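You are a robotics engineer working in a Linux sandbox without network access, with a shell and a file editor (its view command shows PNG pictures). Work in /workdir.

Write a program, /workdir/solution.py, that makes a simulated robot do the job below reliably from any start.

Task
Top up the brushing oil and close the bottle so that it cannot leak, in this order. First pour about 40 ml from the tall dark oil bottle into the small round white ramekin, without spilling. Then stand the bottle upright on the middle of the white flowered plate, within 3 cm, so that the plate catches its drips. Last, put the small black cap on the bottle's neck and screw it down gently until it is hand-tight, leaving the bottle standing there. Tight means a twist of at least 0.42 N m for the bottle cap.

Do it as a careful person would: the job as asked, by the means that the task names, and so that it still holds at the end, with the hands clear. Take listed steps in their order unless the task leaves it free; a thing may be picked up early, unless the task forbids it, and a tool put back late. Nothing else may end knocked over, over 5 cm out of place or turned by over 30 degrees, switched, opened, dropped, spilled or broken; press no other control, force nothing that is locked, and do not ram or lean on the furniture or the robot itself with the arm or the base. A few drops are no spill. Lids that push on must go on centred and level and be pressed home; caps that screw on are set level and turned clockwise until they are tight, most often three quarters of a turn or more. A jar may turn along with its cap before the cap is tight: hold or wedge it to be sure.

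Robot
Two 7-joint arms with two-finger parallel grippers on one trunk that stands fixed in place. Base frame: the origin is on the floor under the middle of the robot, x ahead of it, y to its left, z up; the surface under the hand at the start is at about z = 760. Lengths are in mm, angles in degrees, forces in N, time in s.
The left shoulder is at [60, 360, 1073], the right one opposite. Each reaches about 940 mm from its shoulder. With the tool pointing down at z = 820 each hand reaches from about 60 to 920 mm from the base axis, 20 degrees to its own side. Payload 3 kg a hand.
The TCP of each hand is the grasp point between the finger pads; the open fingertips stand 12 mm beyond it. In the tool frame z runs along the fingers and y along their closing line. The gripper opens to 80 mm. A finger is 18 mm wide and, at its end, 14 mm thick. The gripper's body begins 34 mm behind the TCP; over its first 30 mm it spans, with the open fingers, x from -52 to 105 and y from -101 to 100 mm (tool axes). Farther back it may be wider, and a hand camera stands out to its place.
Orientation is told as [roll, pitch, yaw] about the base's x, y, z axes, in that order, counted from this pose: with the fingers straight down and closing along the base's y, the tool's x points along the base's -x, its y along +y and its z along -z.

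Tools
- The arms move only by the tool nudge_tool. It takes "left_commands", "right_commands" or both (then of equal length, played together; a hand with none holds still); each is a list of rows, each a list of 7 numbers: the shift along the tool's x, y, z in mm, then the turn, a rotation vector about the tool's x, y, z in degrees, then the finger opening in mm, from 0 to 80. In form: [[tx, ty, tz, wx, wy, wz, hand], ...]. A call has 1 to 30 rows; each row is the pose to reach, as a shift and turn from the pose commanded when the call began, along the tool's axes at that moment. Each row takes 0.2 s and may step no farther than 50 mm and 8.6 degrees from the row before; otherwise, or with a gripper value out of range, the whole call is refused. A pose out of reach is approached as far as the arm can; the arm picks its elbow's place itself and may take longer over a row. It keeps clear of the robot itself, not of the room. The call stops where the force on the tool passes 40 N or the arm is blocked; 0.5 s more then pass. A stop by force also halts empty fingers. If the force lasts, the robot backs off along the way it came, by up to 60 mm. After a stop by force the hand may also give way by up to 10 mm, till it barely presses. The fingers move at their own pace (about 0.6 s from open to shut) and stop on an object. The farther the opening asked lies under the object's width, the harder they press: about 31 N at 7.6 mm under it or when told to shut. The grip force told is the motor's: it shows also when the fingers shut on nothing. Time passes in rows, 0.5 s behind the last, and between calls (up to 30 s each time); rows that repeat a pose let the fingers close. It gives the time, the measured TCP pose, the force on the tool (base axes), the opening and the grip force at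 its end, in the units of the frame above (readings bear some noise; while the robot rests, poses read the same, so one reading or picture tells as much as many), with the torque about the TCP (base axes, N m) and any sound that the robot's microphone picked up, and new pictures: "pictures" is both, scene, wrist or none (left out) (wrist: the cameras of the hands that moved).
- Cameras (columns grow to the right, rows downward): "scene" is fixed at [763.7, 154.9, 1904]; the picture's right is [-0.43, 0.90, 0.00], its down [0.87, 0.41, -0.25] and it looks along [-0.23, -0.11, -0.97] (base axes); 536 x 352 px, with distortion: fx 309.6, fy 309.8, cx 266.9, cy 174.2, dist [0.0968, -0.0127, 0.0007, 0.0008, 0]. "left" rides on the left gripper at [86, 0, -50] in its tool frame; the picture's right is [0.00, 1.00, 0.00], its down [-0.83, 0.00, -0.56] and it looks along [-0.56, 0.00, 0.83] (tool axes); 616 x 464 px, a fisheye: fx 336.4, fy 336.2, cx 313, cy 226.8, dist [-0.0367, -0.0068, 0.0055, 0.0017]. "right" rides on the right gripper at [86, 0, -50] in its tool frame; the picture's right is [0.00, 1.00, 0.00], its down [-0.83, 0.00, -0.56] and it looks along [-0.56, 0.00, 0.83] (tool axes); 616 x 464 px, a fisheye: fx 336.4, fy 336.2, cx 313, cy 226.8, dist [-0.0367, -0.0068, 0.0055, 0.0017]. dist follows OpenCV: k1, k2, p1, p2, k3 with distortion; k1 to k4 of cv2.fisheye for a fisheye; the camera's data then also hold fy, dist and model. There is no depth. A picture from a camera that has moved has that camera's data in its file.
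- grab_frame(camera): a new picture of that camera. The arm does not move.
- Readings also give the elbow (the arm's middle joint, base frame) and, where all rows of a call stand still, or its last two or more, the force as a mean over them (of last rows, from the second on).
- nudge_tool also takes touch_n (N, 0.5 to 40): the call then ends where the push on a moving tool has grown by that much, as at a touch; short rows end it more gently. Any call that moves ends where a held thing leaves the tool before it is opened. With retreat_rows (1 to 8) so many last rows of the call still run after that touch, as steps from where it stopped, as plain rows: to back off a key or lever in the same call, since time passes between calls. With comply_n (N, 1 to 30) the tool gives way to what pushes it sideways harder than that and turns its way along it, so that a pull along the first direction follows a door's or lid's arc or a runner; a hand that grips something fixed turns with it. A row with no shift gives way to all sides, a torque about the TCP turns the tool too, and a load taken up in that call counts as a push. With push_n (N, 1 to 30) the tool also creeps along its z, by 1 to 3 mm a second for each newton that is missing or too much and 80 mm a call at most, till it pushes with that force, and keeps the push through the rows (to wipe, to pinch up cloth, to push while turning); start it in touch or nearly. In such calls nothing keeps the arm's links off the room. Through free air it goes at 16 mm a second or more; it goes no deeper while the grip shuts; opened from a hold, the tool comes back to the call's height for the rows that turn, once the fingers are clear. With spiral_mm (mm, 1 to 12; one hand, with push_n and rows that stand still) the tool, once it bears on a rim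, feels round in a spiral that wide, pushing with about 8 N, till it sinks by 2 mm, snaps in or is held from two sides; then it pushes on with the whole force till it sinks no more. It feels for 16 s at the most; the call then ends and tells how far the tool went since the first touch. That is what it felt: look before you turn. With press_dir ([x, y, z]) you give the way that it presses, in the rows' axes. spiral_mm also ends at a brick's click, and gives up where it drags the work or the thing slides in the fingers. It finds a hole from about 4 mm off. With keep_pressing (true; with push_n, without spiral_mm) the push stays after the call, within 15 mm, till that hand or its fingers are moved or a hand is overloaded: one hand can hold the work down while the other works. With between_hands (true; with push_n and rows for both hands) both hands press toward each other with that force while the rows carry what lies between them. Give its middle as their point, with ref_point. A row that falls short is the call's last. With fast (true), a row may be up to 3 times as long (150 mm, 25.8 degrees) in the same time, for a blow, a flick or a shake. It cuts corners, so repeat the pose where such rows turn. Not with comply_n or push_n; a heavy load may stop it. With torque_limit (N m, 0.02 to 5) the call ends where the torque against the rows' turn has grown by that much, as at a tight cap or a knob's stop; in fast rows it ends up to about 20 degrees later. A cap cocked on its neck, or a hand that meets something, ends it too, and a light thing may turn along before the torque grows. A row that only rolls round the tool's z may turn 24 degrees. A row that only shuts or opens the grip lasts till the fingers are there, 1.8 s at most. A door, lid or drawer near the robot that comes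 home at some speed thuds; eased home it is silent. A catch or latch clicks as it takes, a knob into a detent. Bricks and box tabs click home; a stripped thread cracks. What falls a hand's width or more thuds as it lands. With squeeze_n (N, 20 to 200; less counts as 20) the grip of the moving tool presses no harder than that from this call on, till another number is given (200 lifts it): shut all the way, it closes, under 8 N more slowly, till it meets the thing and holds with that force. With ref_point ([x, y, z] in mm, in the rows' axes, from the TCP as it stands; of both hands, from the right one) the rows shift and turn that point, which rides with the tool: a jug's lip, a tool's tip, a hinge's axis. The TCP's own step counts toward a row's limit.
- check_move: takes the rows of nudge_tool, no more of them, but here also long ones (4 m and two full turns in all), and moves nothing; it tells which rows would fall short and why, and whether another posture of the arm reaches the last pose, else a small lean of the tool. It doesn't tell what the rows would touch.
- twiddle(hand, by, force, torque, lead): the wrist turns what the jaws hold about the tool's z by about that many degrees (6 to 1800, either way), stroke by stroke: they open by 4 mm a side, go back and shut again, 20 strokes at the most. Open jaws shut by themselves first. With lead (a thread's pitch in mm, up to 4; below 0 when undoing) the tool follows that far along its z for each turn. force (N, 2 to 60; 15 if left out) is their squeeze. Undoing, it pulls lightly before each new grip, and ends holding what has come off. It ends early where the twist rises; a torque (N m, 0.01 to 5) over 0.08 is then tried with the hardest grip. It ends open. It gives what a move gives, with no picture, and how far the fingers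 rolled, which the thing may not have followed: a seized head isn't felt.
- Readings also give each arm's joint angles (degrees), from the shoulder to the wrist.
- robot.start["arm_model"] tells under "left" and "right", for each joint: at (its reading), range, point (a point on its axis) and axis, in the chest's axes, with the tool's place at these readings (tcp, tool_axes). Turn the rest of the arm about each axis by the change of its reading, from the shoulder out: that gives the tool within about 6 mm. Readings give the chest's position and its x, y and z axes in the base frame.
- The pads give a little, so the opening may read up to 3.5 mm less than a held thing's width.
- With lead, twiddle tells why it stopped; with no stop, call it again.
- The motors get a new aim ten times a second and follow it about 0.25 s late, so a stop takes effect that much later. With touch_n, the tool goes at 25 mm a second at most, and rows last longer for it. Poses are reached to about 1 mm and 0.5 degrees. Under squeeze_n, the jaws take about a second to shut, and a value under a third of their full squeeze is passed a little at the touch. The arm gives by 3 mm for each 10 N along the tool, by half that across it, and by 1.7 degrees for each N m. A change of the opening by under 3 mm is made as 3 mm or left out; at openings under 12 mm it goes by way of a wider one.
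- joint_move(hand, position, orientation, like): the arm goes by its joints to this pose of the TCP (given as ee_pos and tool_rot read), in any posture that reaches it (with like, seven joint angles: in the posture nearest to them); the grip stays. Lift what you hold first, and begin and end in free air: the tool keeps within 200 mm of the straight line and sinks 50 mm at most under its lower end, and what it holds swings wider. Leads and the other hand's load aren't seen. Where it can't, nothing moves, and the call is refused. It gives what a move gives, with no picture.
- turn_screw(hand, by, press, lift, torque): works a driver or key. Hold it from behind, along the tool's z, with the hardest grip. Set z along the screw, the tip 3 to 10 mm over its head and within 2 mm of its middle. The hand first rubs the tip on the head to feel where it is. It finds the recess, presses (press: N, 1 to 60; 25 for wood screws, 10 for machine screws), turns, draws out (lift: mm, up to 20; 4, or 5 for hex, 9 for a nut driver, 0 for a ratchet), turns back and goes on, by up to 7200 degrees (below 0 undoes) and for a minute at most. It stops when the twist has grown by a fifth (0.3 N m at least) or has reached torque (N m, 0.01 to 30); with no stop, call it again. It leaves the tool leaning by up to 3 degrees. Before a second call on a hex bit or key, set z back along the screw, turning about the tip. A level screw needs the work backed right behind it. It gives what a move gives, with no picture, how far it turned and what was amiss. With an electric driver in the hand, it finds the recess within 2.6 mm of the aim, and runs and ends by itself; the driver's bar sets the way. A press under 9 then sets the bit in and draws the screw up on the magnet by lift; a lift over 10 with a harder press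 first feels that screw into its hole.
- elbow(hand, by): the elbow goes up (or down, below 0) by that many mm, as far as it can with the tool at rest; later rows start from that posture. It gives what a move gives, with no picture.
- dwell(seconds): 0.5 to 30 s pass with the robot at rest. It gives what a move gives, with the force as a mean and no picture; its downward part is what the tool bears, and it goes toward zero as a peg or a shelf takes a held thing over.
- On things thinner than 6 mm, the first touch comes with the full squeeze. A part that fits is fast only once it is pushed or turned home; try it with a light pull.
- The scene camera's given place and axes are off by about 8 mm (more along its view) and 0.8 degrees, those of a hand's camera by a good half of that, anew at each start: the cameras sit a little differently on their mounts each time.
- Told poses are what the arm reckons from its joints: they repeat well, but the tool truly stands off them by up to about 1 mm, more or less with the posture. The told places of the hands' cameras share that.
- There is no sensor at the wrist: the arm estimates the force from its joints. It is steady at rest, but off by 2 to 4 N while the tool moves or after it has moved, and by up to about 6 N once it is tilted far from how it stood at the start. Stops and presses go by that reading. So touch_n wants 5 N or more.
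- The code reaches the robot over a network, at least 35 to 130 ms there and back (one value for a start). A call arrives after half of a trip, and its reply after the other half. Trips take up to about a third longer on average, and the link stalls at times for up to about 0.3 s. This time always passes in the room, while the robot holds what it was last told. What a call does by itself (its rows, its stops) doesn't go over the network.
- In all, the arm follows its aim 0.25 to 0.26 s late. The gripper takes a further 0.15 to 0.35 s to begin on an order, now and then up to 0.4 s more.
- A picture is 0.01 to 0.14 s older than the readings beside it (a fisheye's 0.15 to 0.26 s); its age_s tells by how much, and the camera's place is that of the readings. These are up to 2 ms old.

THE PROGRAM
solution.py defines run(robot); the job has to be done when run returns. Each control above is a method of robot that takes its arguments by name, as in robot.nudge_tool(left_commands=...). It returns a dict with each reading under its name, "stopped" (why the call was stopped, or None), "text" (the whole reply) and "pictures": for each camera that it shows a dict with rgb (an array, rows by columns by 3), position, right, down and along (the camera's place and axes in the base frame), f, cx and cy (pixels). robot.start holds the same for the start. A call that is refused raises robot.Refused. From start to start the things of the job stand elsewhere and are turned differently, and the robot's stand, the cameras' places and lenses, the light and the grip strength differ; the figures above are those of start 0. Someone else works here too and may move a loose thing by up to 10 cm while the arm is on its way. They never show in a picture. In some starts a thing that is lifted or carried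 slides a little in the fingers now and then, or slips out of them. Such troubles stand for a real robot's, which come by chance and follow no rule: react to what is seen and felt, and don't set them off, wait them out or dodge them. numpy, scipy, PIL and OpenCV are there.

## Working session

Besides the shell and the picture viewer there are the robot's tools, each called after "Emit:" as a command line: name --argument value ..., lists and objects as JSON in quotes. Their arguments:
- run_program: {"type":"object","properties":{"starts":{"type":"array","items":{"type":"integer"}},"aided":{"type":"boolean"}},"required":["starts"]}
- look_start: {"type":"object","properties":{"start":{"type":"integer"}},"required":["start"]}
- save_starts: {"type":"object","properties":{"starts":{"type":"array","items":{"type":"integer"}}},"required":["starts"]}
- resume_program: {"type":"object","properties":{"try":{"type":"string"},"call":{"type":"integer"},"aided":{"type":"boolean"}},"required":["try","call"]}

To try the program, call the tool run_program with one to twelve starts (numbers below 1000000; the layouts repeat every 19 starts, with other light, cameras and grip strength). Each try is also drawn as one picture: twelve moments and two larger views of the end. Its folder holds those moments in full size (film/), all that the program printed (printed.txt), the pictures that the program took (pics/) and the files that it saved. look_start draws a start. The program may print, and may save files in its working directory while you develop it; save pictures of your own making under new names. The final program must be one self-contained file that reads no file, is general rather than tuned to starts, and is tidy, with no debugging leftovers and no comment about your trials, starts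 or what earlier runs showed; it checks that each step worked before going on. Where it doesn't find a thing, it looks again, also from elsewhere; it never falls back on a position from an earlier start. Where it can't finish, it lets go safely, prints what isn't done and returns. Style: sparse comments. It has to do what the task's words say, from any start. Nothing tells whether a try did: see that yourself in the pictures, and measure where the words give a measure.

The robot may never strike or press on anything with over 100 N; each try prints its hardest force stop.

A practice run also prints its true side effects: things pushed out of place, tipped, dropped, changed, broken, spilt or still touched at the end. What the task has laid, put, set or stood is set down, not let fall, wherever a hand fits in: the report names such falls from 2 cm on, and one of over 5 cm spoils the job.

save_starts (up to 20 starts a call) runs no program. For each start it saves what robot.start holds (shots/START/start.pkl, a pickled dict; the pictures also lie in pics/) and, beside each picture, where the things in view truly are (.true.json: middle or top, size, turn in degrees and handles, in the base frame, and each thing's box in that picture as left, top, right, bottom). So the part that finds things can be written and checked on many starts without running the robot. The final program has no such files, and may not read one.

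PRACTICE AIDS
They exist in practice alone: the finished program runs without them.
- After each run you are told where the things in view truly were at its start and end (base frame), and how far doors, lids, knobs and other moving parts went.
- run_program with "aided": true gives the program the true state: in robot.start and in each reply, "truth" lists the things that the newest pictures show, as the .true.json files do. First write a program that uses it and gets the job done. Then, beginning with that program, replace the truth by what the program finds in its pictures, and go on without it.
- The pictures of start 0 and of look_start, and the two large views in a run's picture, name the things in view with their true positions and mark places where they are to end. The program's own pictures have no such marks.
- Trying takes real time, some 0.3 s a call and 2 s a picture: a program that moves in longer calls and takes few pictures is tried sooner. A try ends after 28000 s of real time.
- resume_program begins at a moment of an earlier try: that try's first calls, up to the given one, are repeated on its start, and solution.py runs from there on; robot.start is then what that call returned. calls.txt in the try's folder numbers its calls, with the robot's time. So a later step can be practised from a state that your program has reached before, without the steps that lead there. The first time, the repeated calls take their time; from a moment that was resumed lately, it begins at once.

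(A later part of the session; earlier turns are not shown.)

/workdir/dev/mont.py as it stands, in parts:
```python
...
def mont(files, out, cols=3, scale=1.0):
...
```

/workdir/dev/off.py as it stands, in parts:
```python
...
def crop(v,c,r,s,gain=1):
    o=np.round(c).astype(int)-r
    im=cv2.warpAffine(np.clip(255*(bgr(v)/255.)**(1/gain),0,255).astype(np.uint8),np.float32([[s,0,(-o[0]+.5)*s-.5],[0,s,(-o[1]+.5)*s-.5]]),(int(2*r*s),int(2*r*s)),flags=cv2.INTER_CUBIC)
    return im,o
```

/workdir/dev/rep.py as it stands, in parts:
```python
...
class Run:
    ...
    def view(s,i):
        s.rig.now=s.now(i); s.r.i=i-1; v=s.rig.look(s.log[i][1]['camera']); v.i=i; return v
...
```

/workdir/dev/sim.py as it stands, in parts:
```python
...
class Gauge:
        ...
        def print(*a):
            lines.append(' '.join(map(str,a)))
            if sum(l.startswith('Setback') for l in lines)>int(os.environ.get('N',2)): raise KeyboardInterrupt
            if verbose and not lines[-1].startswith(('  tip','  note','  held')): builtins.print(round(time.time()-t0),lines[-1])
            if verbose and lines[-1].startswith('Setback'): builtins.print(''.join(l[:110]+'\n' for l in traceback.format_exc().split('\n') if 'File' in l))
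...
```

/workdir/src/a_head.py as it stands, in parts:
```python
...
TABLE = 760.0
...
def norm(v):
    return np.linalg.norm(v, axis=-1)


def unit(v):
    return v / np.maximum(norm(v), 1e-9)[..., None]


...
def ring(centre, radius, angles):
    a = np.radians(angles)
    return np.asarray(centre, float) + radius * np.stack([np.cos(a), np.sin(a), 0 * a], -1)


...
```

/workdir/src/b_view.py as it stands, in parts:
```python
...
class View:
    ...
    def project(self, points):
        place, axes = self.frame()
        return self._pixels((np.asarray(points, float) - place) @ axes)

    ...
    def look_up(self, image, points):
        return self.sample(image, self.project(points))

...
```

View /workdir/tmp/m.png

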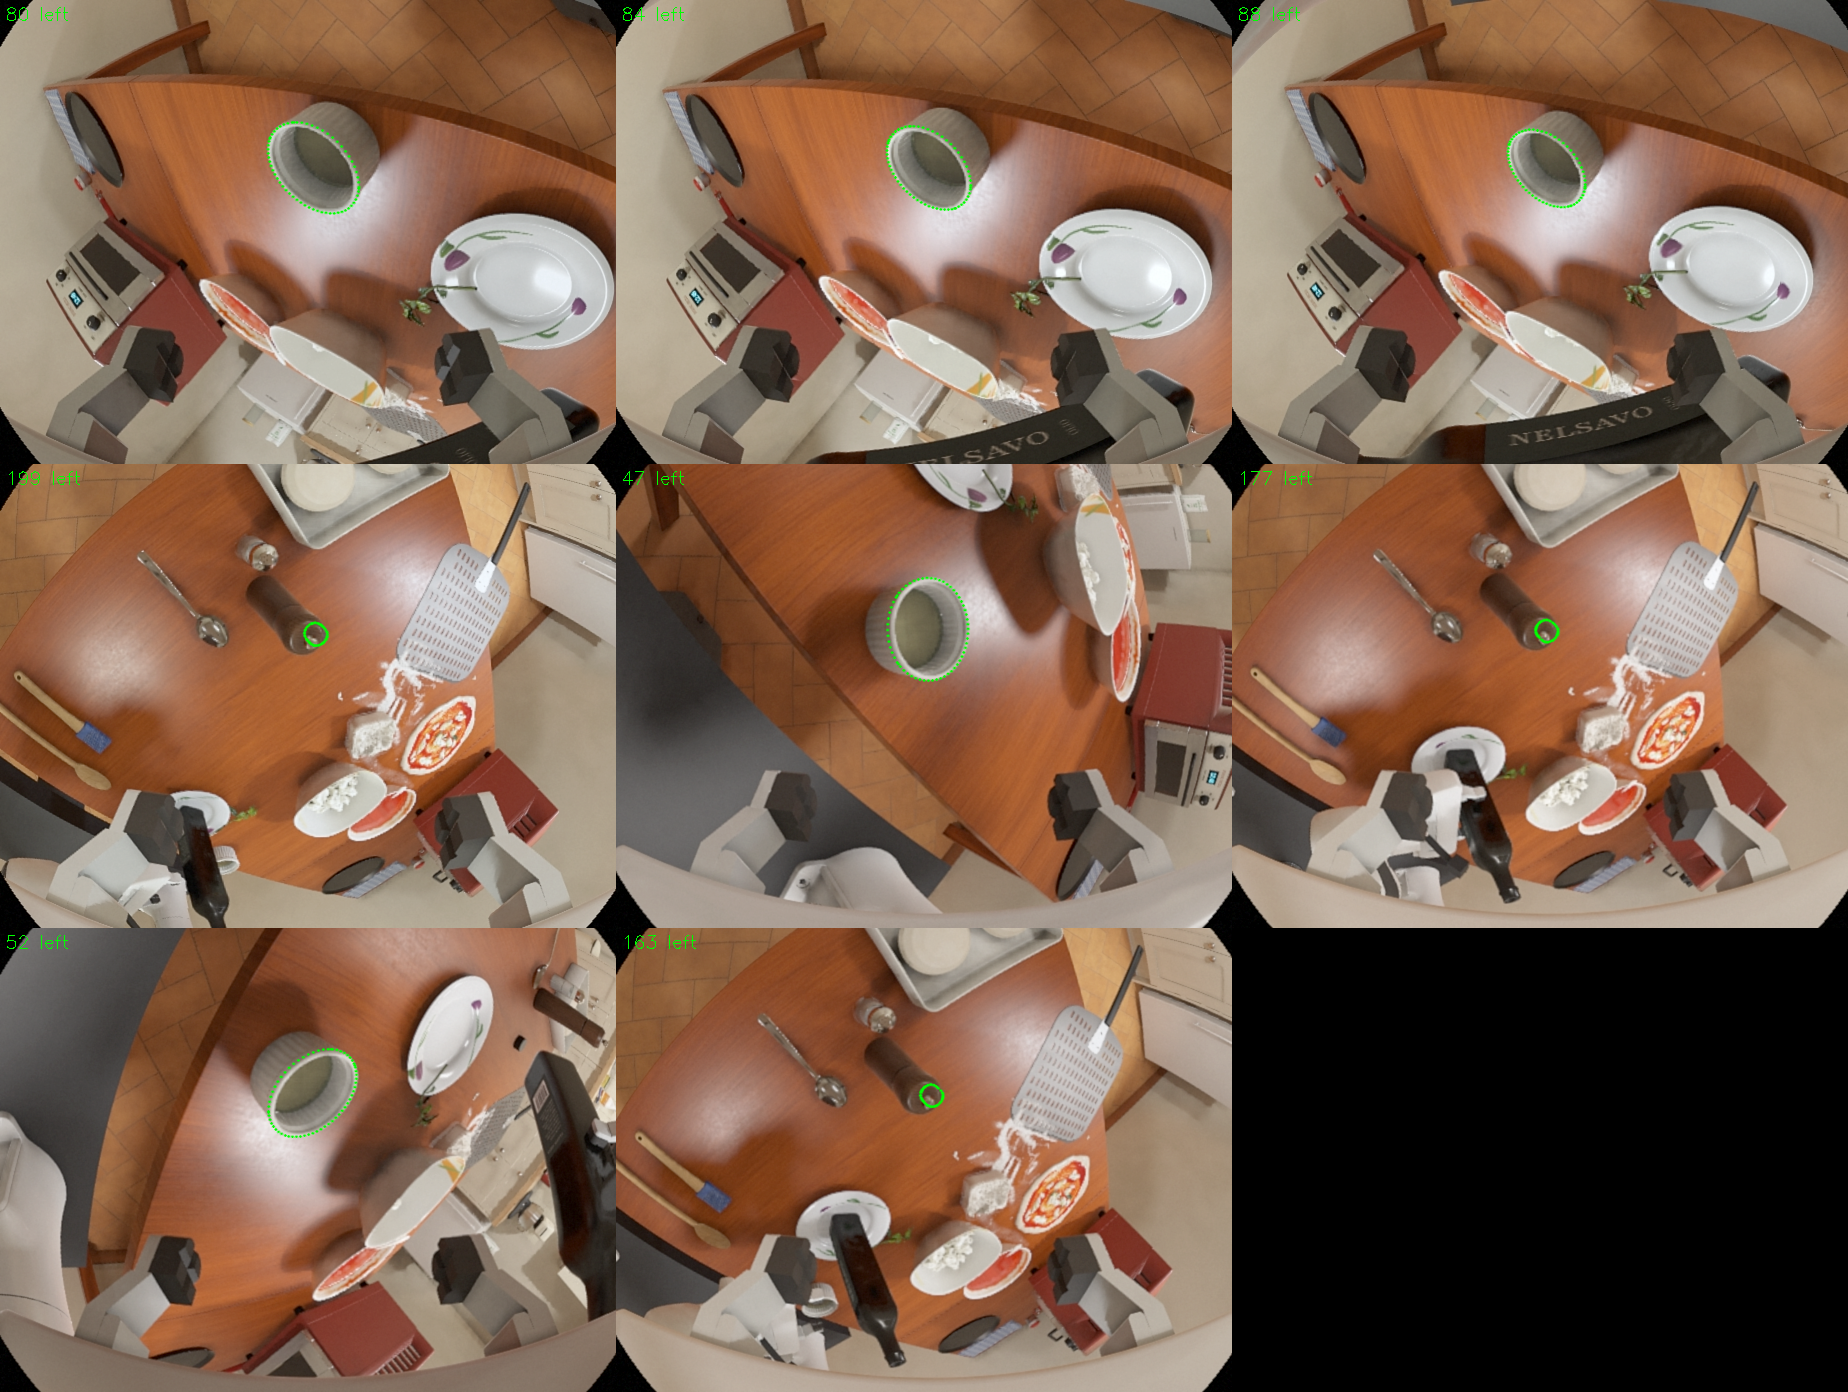

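```bash
cd /workdir && export OMP_NUM_THREADS=1 OPENBLAS_NUM_THREADS=1; cat > dev/t27.py <<'E'
exec(open('dev/rep.py').read())
import re
ims=[]; keep=[]
for run in ('019_start13','017_start4','019_start4'):
    r=Run(run)
    for l in open(f'runs/{run}/debug.txt'):
        m=re.match(r'\[(\d+)\]   note cap \(array\(\[(.*?),(.*?)\]',l)
        if not m or int(m.group(1))<20: continue
        i=int(m.group(1)); v=r.view(i); p=np.array([float(m.group(2)),float(m.group(3)),TABLE+18])
        if run=='017_start4' and i>205: continue
        up=not(run=='019_start13' and i>250)
        g=np.log(v.rgb.mean(2)+10)
        prof=np.array([v.look_up(g,ring(p,rr,np.arange(0,360,10)))[0] for rr in (9,11,12,13,14,15,16)])
        sc=prof[4:6].max(0)-prof[1:3].min(0)
        print(run,i,up,round(norm(v.place-p)),round(np.degrees(np.arccos(unit(v.place-p)[2]))),np.median(prof,1),np.percentile(sc,[25,50]))
        im,o=crop(v,v.project(p),int(26*336/norm(v.place-p)),1,1.8); ims.append(cv2.resize(im,(160,160),interpolation=cv2.INTER_CUBIC)); keep.append((v,p,up))
mont(ims,'tmp/m.png',9); pickle.dump(keep,open('tmp/caps.pkl','wb'))
E
python3 dev/t27.py | grep -v note
```

```text
019_start13 201 True 561 16 [4.3  4.3  4.3  4.3  4.29 4.3  4.33] [-0.04  0.01]
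019_start13 236 True 300 7 [3.92 3.93 3.94 3.94 3.95 3.95 3.99] [-0.    0.02]
019_start13 238 True 192 11 [4.01 4.02 4.02 4.02 4.01 3.99 4.02] [-0.01  0.02]
019_start13 240 True 138 15 [3.4  3.38 3.41 3.44 3.49 3.54 3.66] [0.02 0.11]
019_start13 266 False 540 35 [3.46 3.53 3.86 4.   4.17 4.38 4.56] [0.32 1.05]
019_start13 298 False 297 9 [3.17 3.09 3.06 3.07 3.46 3.69 3.88] [0.26 0.58]
019_start13 300 False 189 14 [3.44 3.36 3.28 3.25 3.29 3.97 4.04] [0.36 0.56]
019_start13 302 False 136 19 [2.75 2.68 2.66 2.67 2.7  3.49 3.71] [0.63 0.88]
019_start13 352 False 549 36 [3.89 3.86 3.85 3.99 4.15 4.14 4.28] [0.2  0.59]
019_start13 384 False 297 9 [3.18 3.05 2.97 3.08 3.34 3.64 3.91] [0.28 0.42]
019_start13 386 False 189 14 [3.44 3.35 3.27 3.26 3.31 4.   4.09] [0.46 0.58]
019_start13 388 False 136 19 [2.64 2.58 2.58 2.59 2.61 3.34 3.54] [0.56 0.75]
019_start13 413 False 461 22 [3.75 3.66 3.65 3.69 3.85 4.04 4.09] [0.28 0.36]
019_start13 415 False 421 37 [3.13 3.15 3.26 3.41 3.56 3.82 4.12] [0.33 0.84]
019_start13 488 False 458 30 [0. 0. 0. 0. 0. 0. 0.] [0. 0.]
017_start4 180 True 573 16 [4.22 4.22 4.21 4.21 4.23 4.26 4.31] [-0.05  0.06]
017_start4 185 True 291 10 [4.07 4.07 4.07 4.07 4.06 4.07 4.13] [0.   0.03]
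017_start4 187 True 185 17 [3.81 3.84 3.85 3.88 3.86 3.84 3.86] [0.01 0.03]
017_start4 189 True 133 23 [3.49 3.51 3.54 3.59 3.65 3.66 3.69] [0.04 0.09]
017_start4 201 True 547 16 [4.19 4.19 4.19 4.19 4.18 4.2  4.26] [-0.03  0.03]
017_start4 204 True 291 10 [4.17 4.16 4.16 4.15 4.16 4.17 4.22] [-0.01  0.03]
019_start4 166 True 573 16 [4.26 4.26 4.25 4.26 4.25 4.27 4.3 ] [-0.04  0.02]
019_start4 194 True 286 13 [4.14 4.15 4.14 4.14 4.13 4.17 4.14] [-0.02  0.04]
019_start4 196 True 180 21 [4.04 4.04 4.02 4.02 4.02 4.02 4.08] [-0.02  0.02]
019_start4 198 True 130 30 [3.51 3.52 3.52 3.55 3.59 3.63 3.7 ] [0.04 0.09]
```

View /workdir/tmp/m.png

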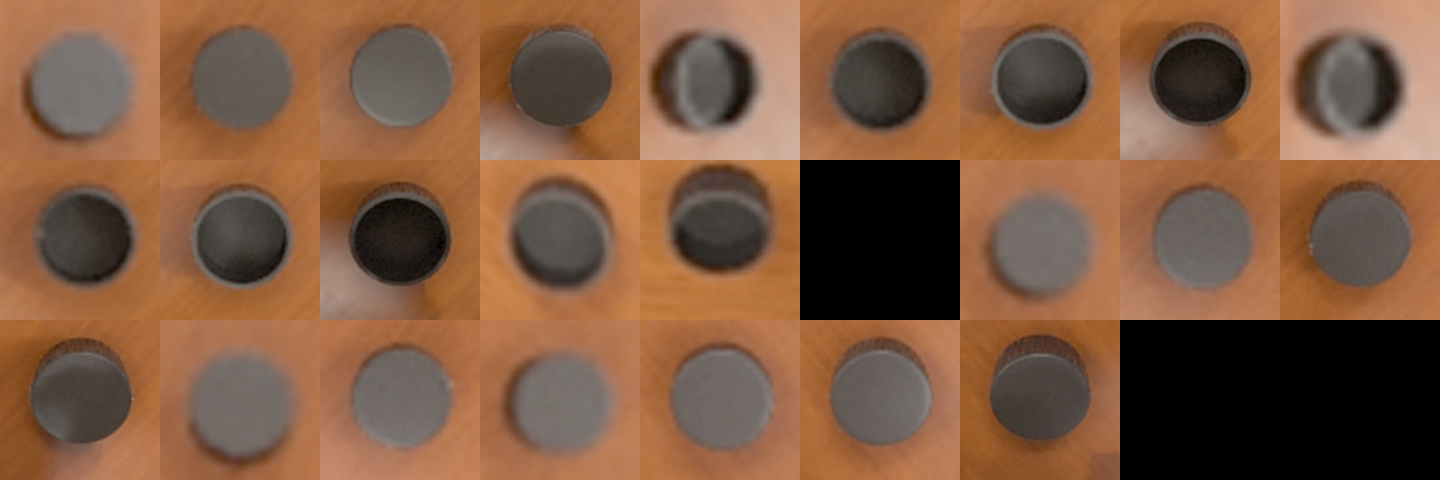

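```bash
cd /workdir && ls && wc -l src/*.py dev/*.py && cp -r src bak/src_0700 && cat src/a_head.py src/b_view.py
```

```text
__pycache__
bak
dev
pics
runs
shots
solution.py
src
start0
tmp
   107 src/a_head.py
   179 src/b_view.py
   184 src/c_find.py
   124 src/d_arm.py
   222 src/e_rig.py
   116 src/f_routes.py
   570 src/g_job.py
    11 dev/dump.py
    21 dev/e1.py
    13 dev/e10.py
    11 dev/e11.py
    20 dev/e2.py
    17 dev/e3.py
    43 dev/e30.py
    18 dev/e4.py
    21 dev/e5.py
    15 dev/e6.py
    13 dev/e7.py
    13 dev/e8.py
    16 dev/e9.py
     6 dev/ed.py
    10 dev/fake.py
    53 dev/kin0.py
    47 dev/lib0.py
    26 dev/logger.py
    13 dev/mont.py
    27 dev/off.py
    20 dev/prep.py
    37 dev/rep.py
   130 dev/sim.py
    27 dev/t1.py
    35 dev/t10.py
    16 dev/t11.py
    12 dev/t12.py
    15 dev/t13.py
    21 dev/t14.py
    32 dev/t14b.py
    13 dev/t15.py
    12 dev/t16.py
    19 dev/t2.py
    22 dev/t20.py
    17 dev/t21.py
    17 dev/t22.py
     3 dev/t23.py
    14 dev/t24.py
    20 dev/t25.py
    11 dev/t26.py
    17 dev/t27.py
    13 dev/t3.py
    22 dev/t4.py
    18 dev/t5.py
    10 dev/t6.py
    12 dev/t7.py
     9 dev/t8.py
    10 dev/t9.py
  2520 total
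"""Pour 40 ml of oil into the ramekin, stand the bottle on the plate and screw its cap on.

One hand carries and holds the bottle. The other watches it, reads the oil level and works the cap.
Lengths are in mm and angles in degrees, in the base frame unless a name says otherwise.
"""
import itertools
import warnings
from collections import namedtuple
from contextlib import suppress

import cv2
import numpy as np
from scipy import ndimage
from scipy.optimize import least_squares
from scipy.spatial.distance import cdist
from scipy.spatial.transform import Rotation

HANDS = ("left", "right")
OTHER = {"left": "right", "right": "left"}
UP = np.array([0.0, 0.0, 1.0])
NO_BALLS = np.zeros((0, 4))
TABLE = 760.0
AREA = ((100.0, 1100.0), (-750.0, 550.0))


class Unfinished(Exception):
    pass


class Halted(Unfinished):
    pass


# ---------------------------------------------------------------- geometry

def turn(axis, degrees):
    return Rotation.from_euler(axis, degrees, degrees=True).as_matrix()


def from_rotvec(degrees):
    return Rotation.from_rotvec(np.asarray(degrees, float), degrees=True).as_matrix()


def to_rotvec(R):
    return Rotation.from_matrix(R).as_rotvec(degrees=True)


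def norm(v):
    return np.linalg.norm(v, axis=-1)


def unit(v):
    return v / np.maximum(norm(v), 1e-9)[..., None]


def bearing(v):
    return float(np.degrees(np.arctan2(v[1], v[0])))


def toward(degrees):
    return turn("z", degrees)[:, 0]


def wrap(degrees, period=360.0):
    return (degrees + period / 2) % period - period / 2


def at_height(p, z):
    return np.array([p[0], p[1], z], float)


def downward(yaw=0.0, pitch=0.0):
    return turn("z", yaw) @ turn("y", pitch) @ np.diag([-1.0, 1.0, -1.0])


def sideways(heading):
    """Fingers level and pointing along the heading, camera on top."""
    return turn("z", heading) @ np.array([[0.0, 0.0, 1.0], [0.0, -1.0, 0.0], [1.0, 0.0, 0.0]])


def tool_pose(readings, hand):
    R = Rotation.from_euler("xyz", readings[f"{hand}_tool_rot"], degrees=True).as_matrix() @ downward()
    return np.array(readings[f"{hand}_ee_pos"], float), R


def ring(centre, radius, angles):
    a = np.radians(angles)
    return np.asarray(centre, float) + radius * np.stack([np.cos(a), np.sin(a), 0 * a], -1)


def grid(step, z, area=AREA):
    x, y = np.meshgrid(np.arange(*area[0], step), np.arange(*area[1], step), indexing="ij")
    return np.stack([x, y, np.full_like(x, z)], -1)


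def around(p, reach):
    return (p[0] - reach, p[0] + reach), (p[1] - reach, p[1] + reach)


def blocked(eye, points, balls):
    """Which points are hidden from the eye by balls (x, y, z, radius)."""
    rays, centres = unit(points - eye), balls[:, :3] - eye
    along = rays @ centres.T
    before = (along > 0) & (along < norm(points - eye)[:, None])
    return (before & (norm(centres) ** 2 - along ** 2 < balls[:, 3] ** 2)).any(1)


# ---------------------------------------------------------------- cameras

class View:
    """A picture with its camera; mount is that camera's shared correction (turn, shift)."""

    def __init__(self, name, picture, mount, readings, blockers=NO_BALLS):
        self.name, self.mount, self.blockers = name, mount, blockers
        self.tool = tool_pose(readings, name) if name in HANDS else None
        self.opening = readings.get(f"{name}_gripper_width")
        self.rgb = np.asarray(picture["rgb"]).astype(np.float32)
        self.told_place = np.array(picture["position"], float)
        self.told_axes = Rotation.from_matrix(
            np.array([picture[k] for k in ("right", "down", "along")], float).T).as_matrix()
        self.focal = np.array([picture["f"], picture.get("fy", picture["f"])], float)
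        self.middle = np.array([picture["cx"], picture["cy"]], float)
        self.fisheye = picture.get("model") == "fisheye"
        self.dist = np.zeros(5)
        self.dist[:len(picture.get("dist", []))] = picture.get("dist", [])
        self.clear = self._clear_mask(self.opening)
        self.shades = {}

    def frame(self):
        return self.told_place + self.told_axes @ self.mount[3:], self.told_axes @ from_rotvec(self.mount[:3])

    @property
    def place(self):
        return self.frame()[0]

    def _pixels(self, local):
        x, y, z = np.moveaxis(local, -1, 0)
        k = self.dist
        if self.fisheye:
            r = np.maximum(np.hypot(x, y), 1e-9)
            t = np.arctan2(r, z)
            t2 = t * t
            scale = t * (1 + t2 * (k[0] + t2 * (k[1] + t2 * (k[2] + t2 * k[3])))) / r
            u, v = x * scale, y * scale
        else:
            z = np.maximum(z, 0.6 * np.hypot(x, y) + 1e-9)
            x, y = x / z, y / z
            r2 = x * x + y * y
            scale = 1 + r2 * (k[0] + r2 * (k[1] + r2 * k[4]))
            u = x * scale + 2 * k[2] * x * y + k[3] * (r2 + 2 * x * x)
            v = y * scale + k[2] * (r2 + 2 * y * y) + 2 * k[3] * x * y
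        return np.stack([u, v], -1) * self.focal + self.middle

    def project(self, points):
        place, axes = self.frame()
        return self._pixels((np.asarray(points, float) - place) @ axes)

    def local_rays(self, pixels):
        flat = ((np.asarray(pixels, float) - self.middle) / self.focal).reshape(-1, 1, 2)
        if self.fisheye:
            xy = cv2.fisheye.undistortPoints(flat, np.eye(3), self.dist[:4])
        else:
            xy = cv2.undistortPoints(flat, np.eye(3), self.dist)
        return unit(np.c_[xy[:, 0], np.ones(len(xy))])

    def _clear_mask(self, opening):
        """Pixels that show the room, not the lens's dark corners or the camera's own hand."""
        rows, cols = self.rgb.shape[:2]
        mask = np.zeros((rows, cols), np.uint8)
        mask[3:-3, 3:-3] = 1
        if self.name in HANDS:
            v, u = np.mgrid[:rows, :cols]
            mask[np.hypot(u - self.middle[0], v - self.middle[1]) > self.focal[0]] = 0
            blocks = [((-12, 12), (side * (opening / 2 - 7), side * (opening / 2 + 19)), (-12, 17)) for side in (-1, 1)]
            blocks += [((-13, 15), (side * (opening / 2 - 3), side * (opening / 2 + 31)), (-40, -8)) for side in (-1, 1)]
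            blocks += [((-20, 20), (y, y + 20), (-60, -29)) for y in range(-110, 110, 20)]
            for block in blocks:
                corners = (np.array(list(itertools.product(*block))) - LENS) @ LENS_AXES
                cv2.fillConvexPoly(mask, cv2.convexHull(self._pixels(corners).astype(np.int32)), 0)
        return mask.astype(np.float32)

    def sample(self, image, pixels):
        """Values of an image at pixels of any shape, and whether each lies in clear view."""
        shape = pixels.shape[:-1]
        count = int(np.prod(shape))
        where = np.zeros((count // 1024 + 1, 1024, 2), np.float32)
        where.reshape(-1, 2)[:count] = np.clip(pixels.reshape(-1, 2), -50, 5000)
        values, clear = (cv2.remap(i, where, None, cv2.INTER_LINEAR) for i in (image, self.clear))
        values = values.reshape(-1, *image.shape[2:])[:count].reshape(*shape, *image.shape[2:])
        return values, clear.ravel()[:count].reshape(shape) > 0.99

    def look_up(self, image, points):
        return self.sample(image, self.project(points))

    def shaded(self, shade, blur):
        if (shade, blur) not in self.shades:
            self.shades[shade, blur] = cv2.GaussianBlur(shade(self), (0, 0), blur)
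        return self.shades[shade, blur]

    def shows(self, local):
        return self.sample(self.clear, self._pixels(local))[1]


LENS = np.array([86.0, 0.0, -50.0])
LENS_AXES = np.array([[0.0, 1.0, 0.0], [-0.827, 0.0, -0.562], [-0.562, 0.0, 0.827]]).T
LENS_TILT = 34.2
PAD_CORNER = (8.8, 9.4, -5.6)


def peak(values):
    """Index of the largest value, refined between its neighbours."""
    i = int(np.clip(np.argmax(values), 1, len(values) - 2))
    a, b, c = values[i - 1:i + 2]
    return i + float(np.clip(0.5 * (a - c) / min(a - 2 * b + c, -1e-9), -1, 1))


def pad_corners(view):
    """Rays to the outer rear corners of the black pads and their known places, in camera axes."""
    p, R = view.tool
    light = np.log(view.rgb.mean(2) + 8)
    step, rays, places = 0.25, [], []
    offsets = np.arange(-24, 24, step)
    dz, dy = np.meshgrid(offsets, offsets, indexing="ij")

    def mean_over(image, ys, zs):
        box = ((dy > ys[0]) & (dy < ys[1]) & (dz > zs[0]) & (dz < zs[1])).astype(np.float32)
        return cv2.filter2D(image, -1, box / box.sum())

    for side in (-1, 1):
        def place(y, z):
            local = np.broadcast_arrays(PAD_CORNER[0], side * (view.opening / 2 + PAD_CORNER[1] + y), PAD_CORNER[2] + z)
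            return p + np.stack(local, -1) @ R.T

        flat = view.look_up(light, place(dy, dz))[0]
        pad = mean_over(flat, (-6, -0.5), (1, 12))
        rough = np.sqrt(np.maximum(mean_over(flat * flat, (-6, -0.5), (1, 12)) - pad * pad, 0))
        beside, behind = mean_over(flat, (0.5, 3.5), (1, 12)) - pad, mean_over(flat, (-3, 2), (-3, -0.5)) - pad
        score = np.minimum(beside, behind) + 0.3 * (beside + behind) - 2 * rough - 9 * (np.hypot(dy, dz) > 17)
        i, j = np.unravel_index(np.argmax(score), score.shape)
        if score[i, j] < 0.15:
            return None
        y, z, fine = offsets[j], offsets[i], np.arange(-2.5, 2.5, 0.1)
        for _ in range(2):
            across = view.look_up(view.rgb, place(y + fine[:, None], z + np.arange(2, 10)))[0].mean((1, 2))
            y += fine[0] + 0.1 * peak(ndimage.gaussian_filter1d(across, 3, order=1))
            along = view.look_up(view.rgb, place(y + np.arange(-3.5, -0.9, 0.5), z + fine[:, None]))[0].mean((1, 2))
            z += fine[0] + 0.1 * peak(-ndimage.gaussian_filter1d(along, 3, order=1))
        rays.append(view.local_rays(view.project(place(y, z)))[0])
        places.append((place(0, 0) - view.told_place) @ view.told_axes)
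    return np.array(rays), np.array(places)


def agreed_corners(views):
    """The pad corners on which most pictures of one hand agree."""
    found = np.array([c for c in map(pad_corners, views) if c is not None])
    if len(found) < 2:
        return None
    rays = []
    for seen in found[:, 0].transpose(1, 0, 2):
        agree = norm(seen[:, None] - seen) < 0.006
        best = agree[np.argmax(agree.sum(1))]
        if best.sum() < 2:
            return None
        rays.append(seen[best].mean(0))
    return np.array(rays), found[:, 1].mean(0)


def fit_mounts(mounts, corners, fits=()):
    """Corrects the hand cameras, so that they agree with the pads and with each other on things seen."""
    spread = np.tile([0.35] * 3 + [3.0] * 3, 2)

    def residuals(x):
        out = [x[:12] / spread]
        for hand, mount in zip(HANDS, x[:12].reshape(2, 6)):
            mounts[hand][:] = mount
            if corners[hand]:
                rays, places = corners[hand]
                out.append((unit(places - mount[3:]) @ from_rotvec(mount[:3]) - rays).ravel() / 0.0007)
        for fit, shift in zip(fits, x[12:].reshape(-1, 2)):
            miss = fit.misses(fit.p + at_height(shift, 0), fit.R)
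            out.append(0.6 * np.sign(miss) * np.sqrt(np.log1p((miss / 1.5) ** 2)))
        return np.concatenate(out)

    residuals(least_squares(residuals, np.r_[mounts["left"], mounts["right"], np.zeros(2 * len(fits))]).x)
```

```bash
cd /workdir && cat src/c_find.py
```

```text
# ---------------------------------------------------------------- finding things

def darkness(view):
    """High for black things, also where they shine; low for wood and for other colours."""
    red, green, blue = view.rgb.transpose(2, 0, 1)
    return -np.log(np.max([red - 0.5 * blue, blue - 0.6 * red, green - 0.6 * blue], axis=0) + 15)


def paleness(view):
    return np.log(view.rgb[..., 2] + 60)


class Solid:
    """A stack of rounded squares, each given as (height, half width, corner radius)."""

    def __init__(self, sections, shade):
        sections = np.array(sections, float)
        rows = [[sections[0, 0], 1, 1]]
        for a, b in zip(sections, sections[1:]):
            rows.extend(np.linspace(a, b, int(np.ceil(norm(b - a) / 5)), endpoint=False))
        z, half, corner = np.array(rows + [sections[-1], [sections[-1, 0], 1, 1]]).T[..., None]
        flat = np.linspace(-1, 1, 10)[1:-1] if (half > corner).any() else []
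        quarter = [((1, 0, 0), (1, y, 0)) for y in flat] + [(toward(a), (1, 1, 0)) for a in np.arange(3, 90, 6)]
        u, side = np.concatenate([np.array(quarter) @ turn("z", a).T for a in range(0, 360, 90)]).transpose(1, 0, 2)
        self.mesh = (half - corner)[..., None] * side + corner[..., None] * u + z[..., None] * UP
        rise = unit(np.diff(self.mesh, axis=0))
        rise = np.concatenate([rise[:1], rise[1:] + rise[:-1], rise[-1:]])
        self.normals = unit(np.cross(np.cross(UP, u), rise))
        self.shade = shade

    def outline(self, view, p, R):
        """Points of the outer outline in the solid's axes, with their pixels and outward ways."""
        facing = (self.normals * unit((view.place - p) @ R - self.mesh)).sum(-1, keepdims=True)
        table = np.concatenate([self.mesh, self.normals, facing], -1)
        found = []
        for a, b in ((table, np.roll(table, 1, 1)), (table[1:], table[:-1])):
            cross = a[..., 6] * b[..., 6] < 0
            a, b = a[cross], b[cross]
            mix = a + (b - a) * (a[:, 6:] / (a[:, 6:] - b[:, 6:]))
            for middle, edge in ((a, b), (b, a)):
                on_end = norm(middle[:, :2]) < 2
                mix[on_end, :3] = edge[on_end, :3]
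            found.append(mix)
        found = np.concatenate(found)
        pixels = view.project(found[:, :3] @ R.T + p)
        outward = unit(view.project((found[:, :3] + 0.2 * found[:, 3:6]) @ R.T + p) - pixels)
        filled = np.zeros(view.clear.shape, np.float32)
        rings = np.clip(view.project(self.mesh @ R.T + p), -3000, 3000).round().astype(np.int32)
        for i in range(len(rings) - 1):
            cv2.fillConvexPoly(filled, cv2.convexHull(rings[i:i + 2].reshape(-1, 2)), 1)
        inside, clear = view.sample(filled, pixels + 2.5 * outward)
        keep = np.flatnonzero(clear & (inside < 0.5) & ~blocked(view.place, found[:, :3] @ R.T + p, view.blockers))
        keep = keep[np.unique(np.round(pixels[keep] / 1.5), axis=0, return_index=True)[1]]
        return found[keep, :3], pixels[keep], outward[keep]


BOTTLE = Solid([(0, 25, 9), (1.5, 28, 12), (5, 29, 12), (210, 29, 12), (220, 28.4, 13), (230, 26.2, 16), (238, 22.5, 18),
                (245, 17.8, 17), (251, 15, 15), (259, 13.8, 13.8), (286, 13.3, 13.3), (288, 15.1, 15.1),
                (291.5, 15.1, 15.1), (293, 13.4, 13.4), (304.5, 13.4, 13.4), (305.7, 12.3, 12.3)], darkness)
CAP = Solid([(0, 16.3, 16.3), (0.3, 16.6, 16.6), (17, 16.6, 16.6), (18, 15.8, 15.8)], darkness)
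MILL = Solid([(0, 27.5, 27.5), (20, 27.5, 27.5), (70, 24, 24), (125, 25, 25), (155, 26, 26), (168, 17, 17)], darkness)
RIM = Solid([(42.5, 43.5, 43.5), (43.6, 44.8, 44.8), (44.9, 44.8, 44.8), (46, 43.5, 43.5)], paleness)
PLATE = Solid([(15, 93.5, 93.5), (16, 95, 95), (17, 95, 95), (18, 93.5, 93.5)], paleness)
BOTTLE_HEIGHT, CAP_HEIGHT, RIM_HEIGHT, PLATE_FLOOR = 306.0, 18.0, 46.0, 5.0


class Fit:
    """Moves a solid, through place(x), until its outline lies on the edges in the views."""

    def __init__(self, solid, views, place, x, spread, reaches=(9, 5, 3, 3)):
        shades = [view.shaded(solid.shade, 0.7) for view in views]
        first = self.x = np.array(x, float)
        for reach in reaches:
            self.edges = [(v, *self._edges(solid, v, shade, *place(self.x), reach)) for v, shade in zip(views, shades)]
            self.strong = np.concatenate([edges[4] for edges in self.edges])
            if self.strong.sum() < 10:
                self.support, self.count = 0.0, 0
                break
            self.x = least_squares(lambda x: np.r_[self.misses(*place(x)), (x - first) / spread], self.x,
                                   loss="cauchy", f_scale=reach / 4, x_scale=spread, max_nfev=8).x
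            self.count = int((abs(self.misses(*place(self.x))) < 0.6 * reach).sum())
            self.support = self.count / len(self.strong)
        self.p, self.R = place(self.x)

    def misses(self, p, R):
        return np.concatenate([((view.project(points @ R.T + p) - target) * outward).sum(1)
                               for view, points, target, outward, _ in self.edges])[self.strong]

    @staticmethod
    def _edges(solid, view, shade, p, R, reach):
        points, pixels, outward = solid.outline(view, p, R)
        zoom = np.maximum(260 / norm(points @ R.T + p - view.place), 1)[:, None]
        steps = np.arange(-reach - 1, reach + 1.1, 0.25)
        values, clear = view.sample(shade, pixels[:, None] + steps[:, None] * (zoom * outward)[:, None])
        fall = (values[:, :-8] - values[:, 8:]) * clear[:, :-8] * clear[:, 8:]
        steps = steps[4:-4]
        best = np.argmax(fall * (1 - 0.3 * (steps / reach) ** 4), axis=1)
        strong = fall[np.arange(len(best)), best] > 0.09
        return points, pixels + steps[best, None] * zoom * outward, outward / zoom, strong


def standing(z):
    return lambda x: (at_height(x, z), turn("z", x[2] if len(x) > 2 else 0))


def best_spots(score, points, count, apart):
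    score, spots = score.copy(), []
    for _ in range(count):
        i = np.unravel_index(np.argmax(score), score.shape)
        spots.append((points[i], float(score[i])))
        score[norm(points - points[i]) < apart] = -9
    return spots


def disc_spots(views, shade, height, inner, outer, area, count=3):
    """Where a round patch stands out from all that surrounds it."""
    step = 2.5
    points = grid(step, TABLE + height, [(low - outer, high + outer) for low, high in area])
    ways = ring((0, 0, 0), -1 / step, np.arange(0, 360, 22.5))[:, :2]
    total, weight = np.zeros((2, len(ways), *points.shape[:2]), np.float32)
    for view in views:
        values, clear = view.look_up(view.shaded(shade, 0.7), points)
        for k, way in enumerate(ways):
            a, b = (tuple(np.round(way * r).astype(int)) for r in (inner, outer))
            seen = np.roll(clear, a, (0, 1)) & np.roll(clear, b, (0, 1))
            total[k] += seen * np.clip(np.roll(values, a, (0, 1)) - np.roll(values, b, (0, 1)), -0.5, 0.6)
            weight[k] += seen
    contrast = np.sort(total / (weight + 0.25 * len(views)), axis=0)
    inside = (slice(int(outer / step), -int(outer / step)),) * 2
    return best_spots((contrast.mean(0) + contrast[2])[inside] / 2, points[inside], count, outer)


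def find_round(solid, views, spots, least):
    fits = [(Fit(solid, views, standing(TABLE), p[:2], [30, 30]), score) for p, score in spots if score > 0.12]
    fits = [(fit.support * score, fit) for fit, score in fits if fit.support > least and fit.count >= 25]
    return max(fits, key=lambda f: f[0])[1] if fits else None


def find_plate(views, area=AREA):
    return find_round(PLATE, views, disc_spots(views, paleness, 17, 89, 102, area), 0.5)


def find_ramekin(views, area=AREA):
    return find_round(RIM, views, disc_spots(views, paleness, 45, 41.5, 51, area), 0.55)


def find_cap(views, area=AREA):
    return find_round(CAP, views, disc_spots(views, darkness, 9, 11, 27, area, 5), 0.7)


def column_spots(views, rungs, area, count):
    """Where something dark stands upright; rungs are (height, distance that lies beside it)."""
    points = grid(8.0, TABLE, area)
    total, weight = np.zeros((2, *points.shape[:2]), np.float32)
    for view in views:
        shade = view.shaded(darkness, 1.5)
        across = unit(np.cross(UP, points - view.place))
        for height, beside in rungs:
            values, clear = view.look_up(shade, np.stack([points + height * UP + k * beside * across for k in (0, -1, 1)]))
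            seen = clear.all(0)
            total += seen * np.clip(values[0] - values[1:].max(0), -0.3, 0.7)
            weight += seen
    return best_spots(total / (weight + 0.3 * len(rungs) * len(views)), points, count, 50)


def fit_bottle(views, p, yaws=(0, 22, 45, 67)):
    fits = [Fit(BOTTLE, views, standing(p[2]), [p[0], p[1], yaw], [30, 30, 60], (12, 6, 3, 2)) for yaw in yaws]
    return max(fits, key=lambda fit: fit.support)


def find_bottle(views, area=AREA):
    rungs = [(h, 48) for h in (25, 80, 135, 200)] + [(h, 25) for h in (268, 280, 292)]
    for p, score in column_spots(views, rungs, area, 2):
        fit = fit_bottle(views, p)
        if score > 0.2 and fit.support > 0.5 and fit.count > 60:
            return fit
    return None


def find_mill(views, bottle):
    spots = column_spots(views, [(h, 42) for h in (40, 80, 120, 150)], AREA, 5)
    return find_round(MILL, views, [(p, 1.0) for p, _ in spots if norm((p - bottle)[:2]) > 55], 0.55)
```

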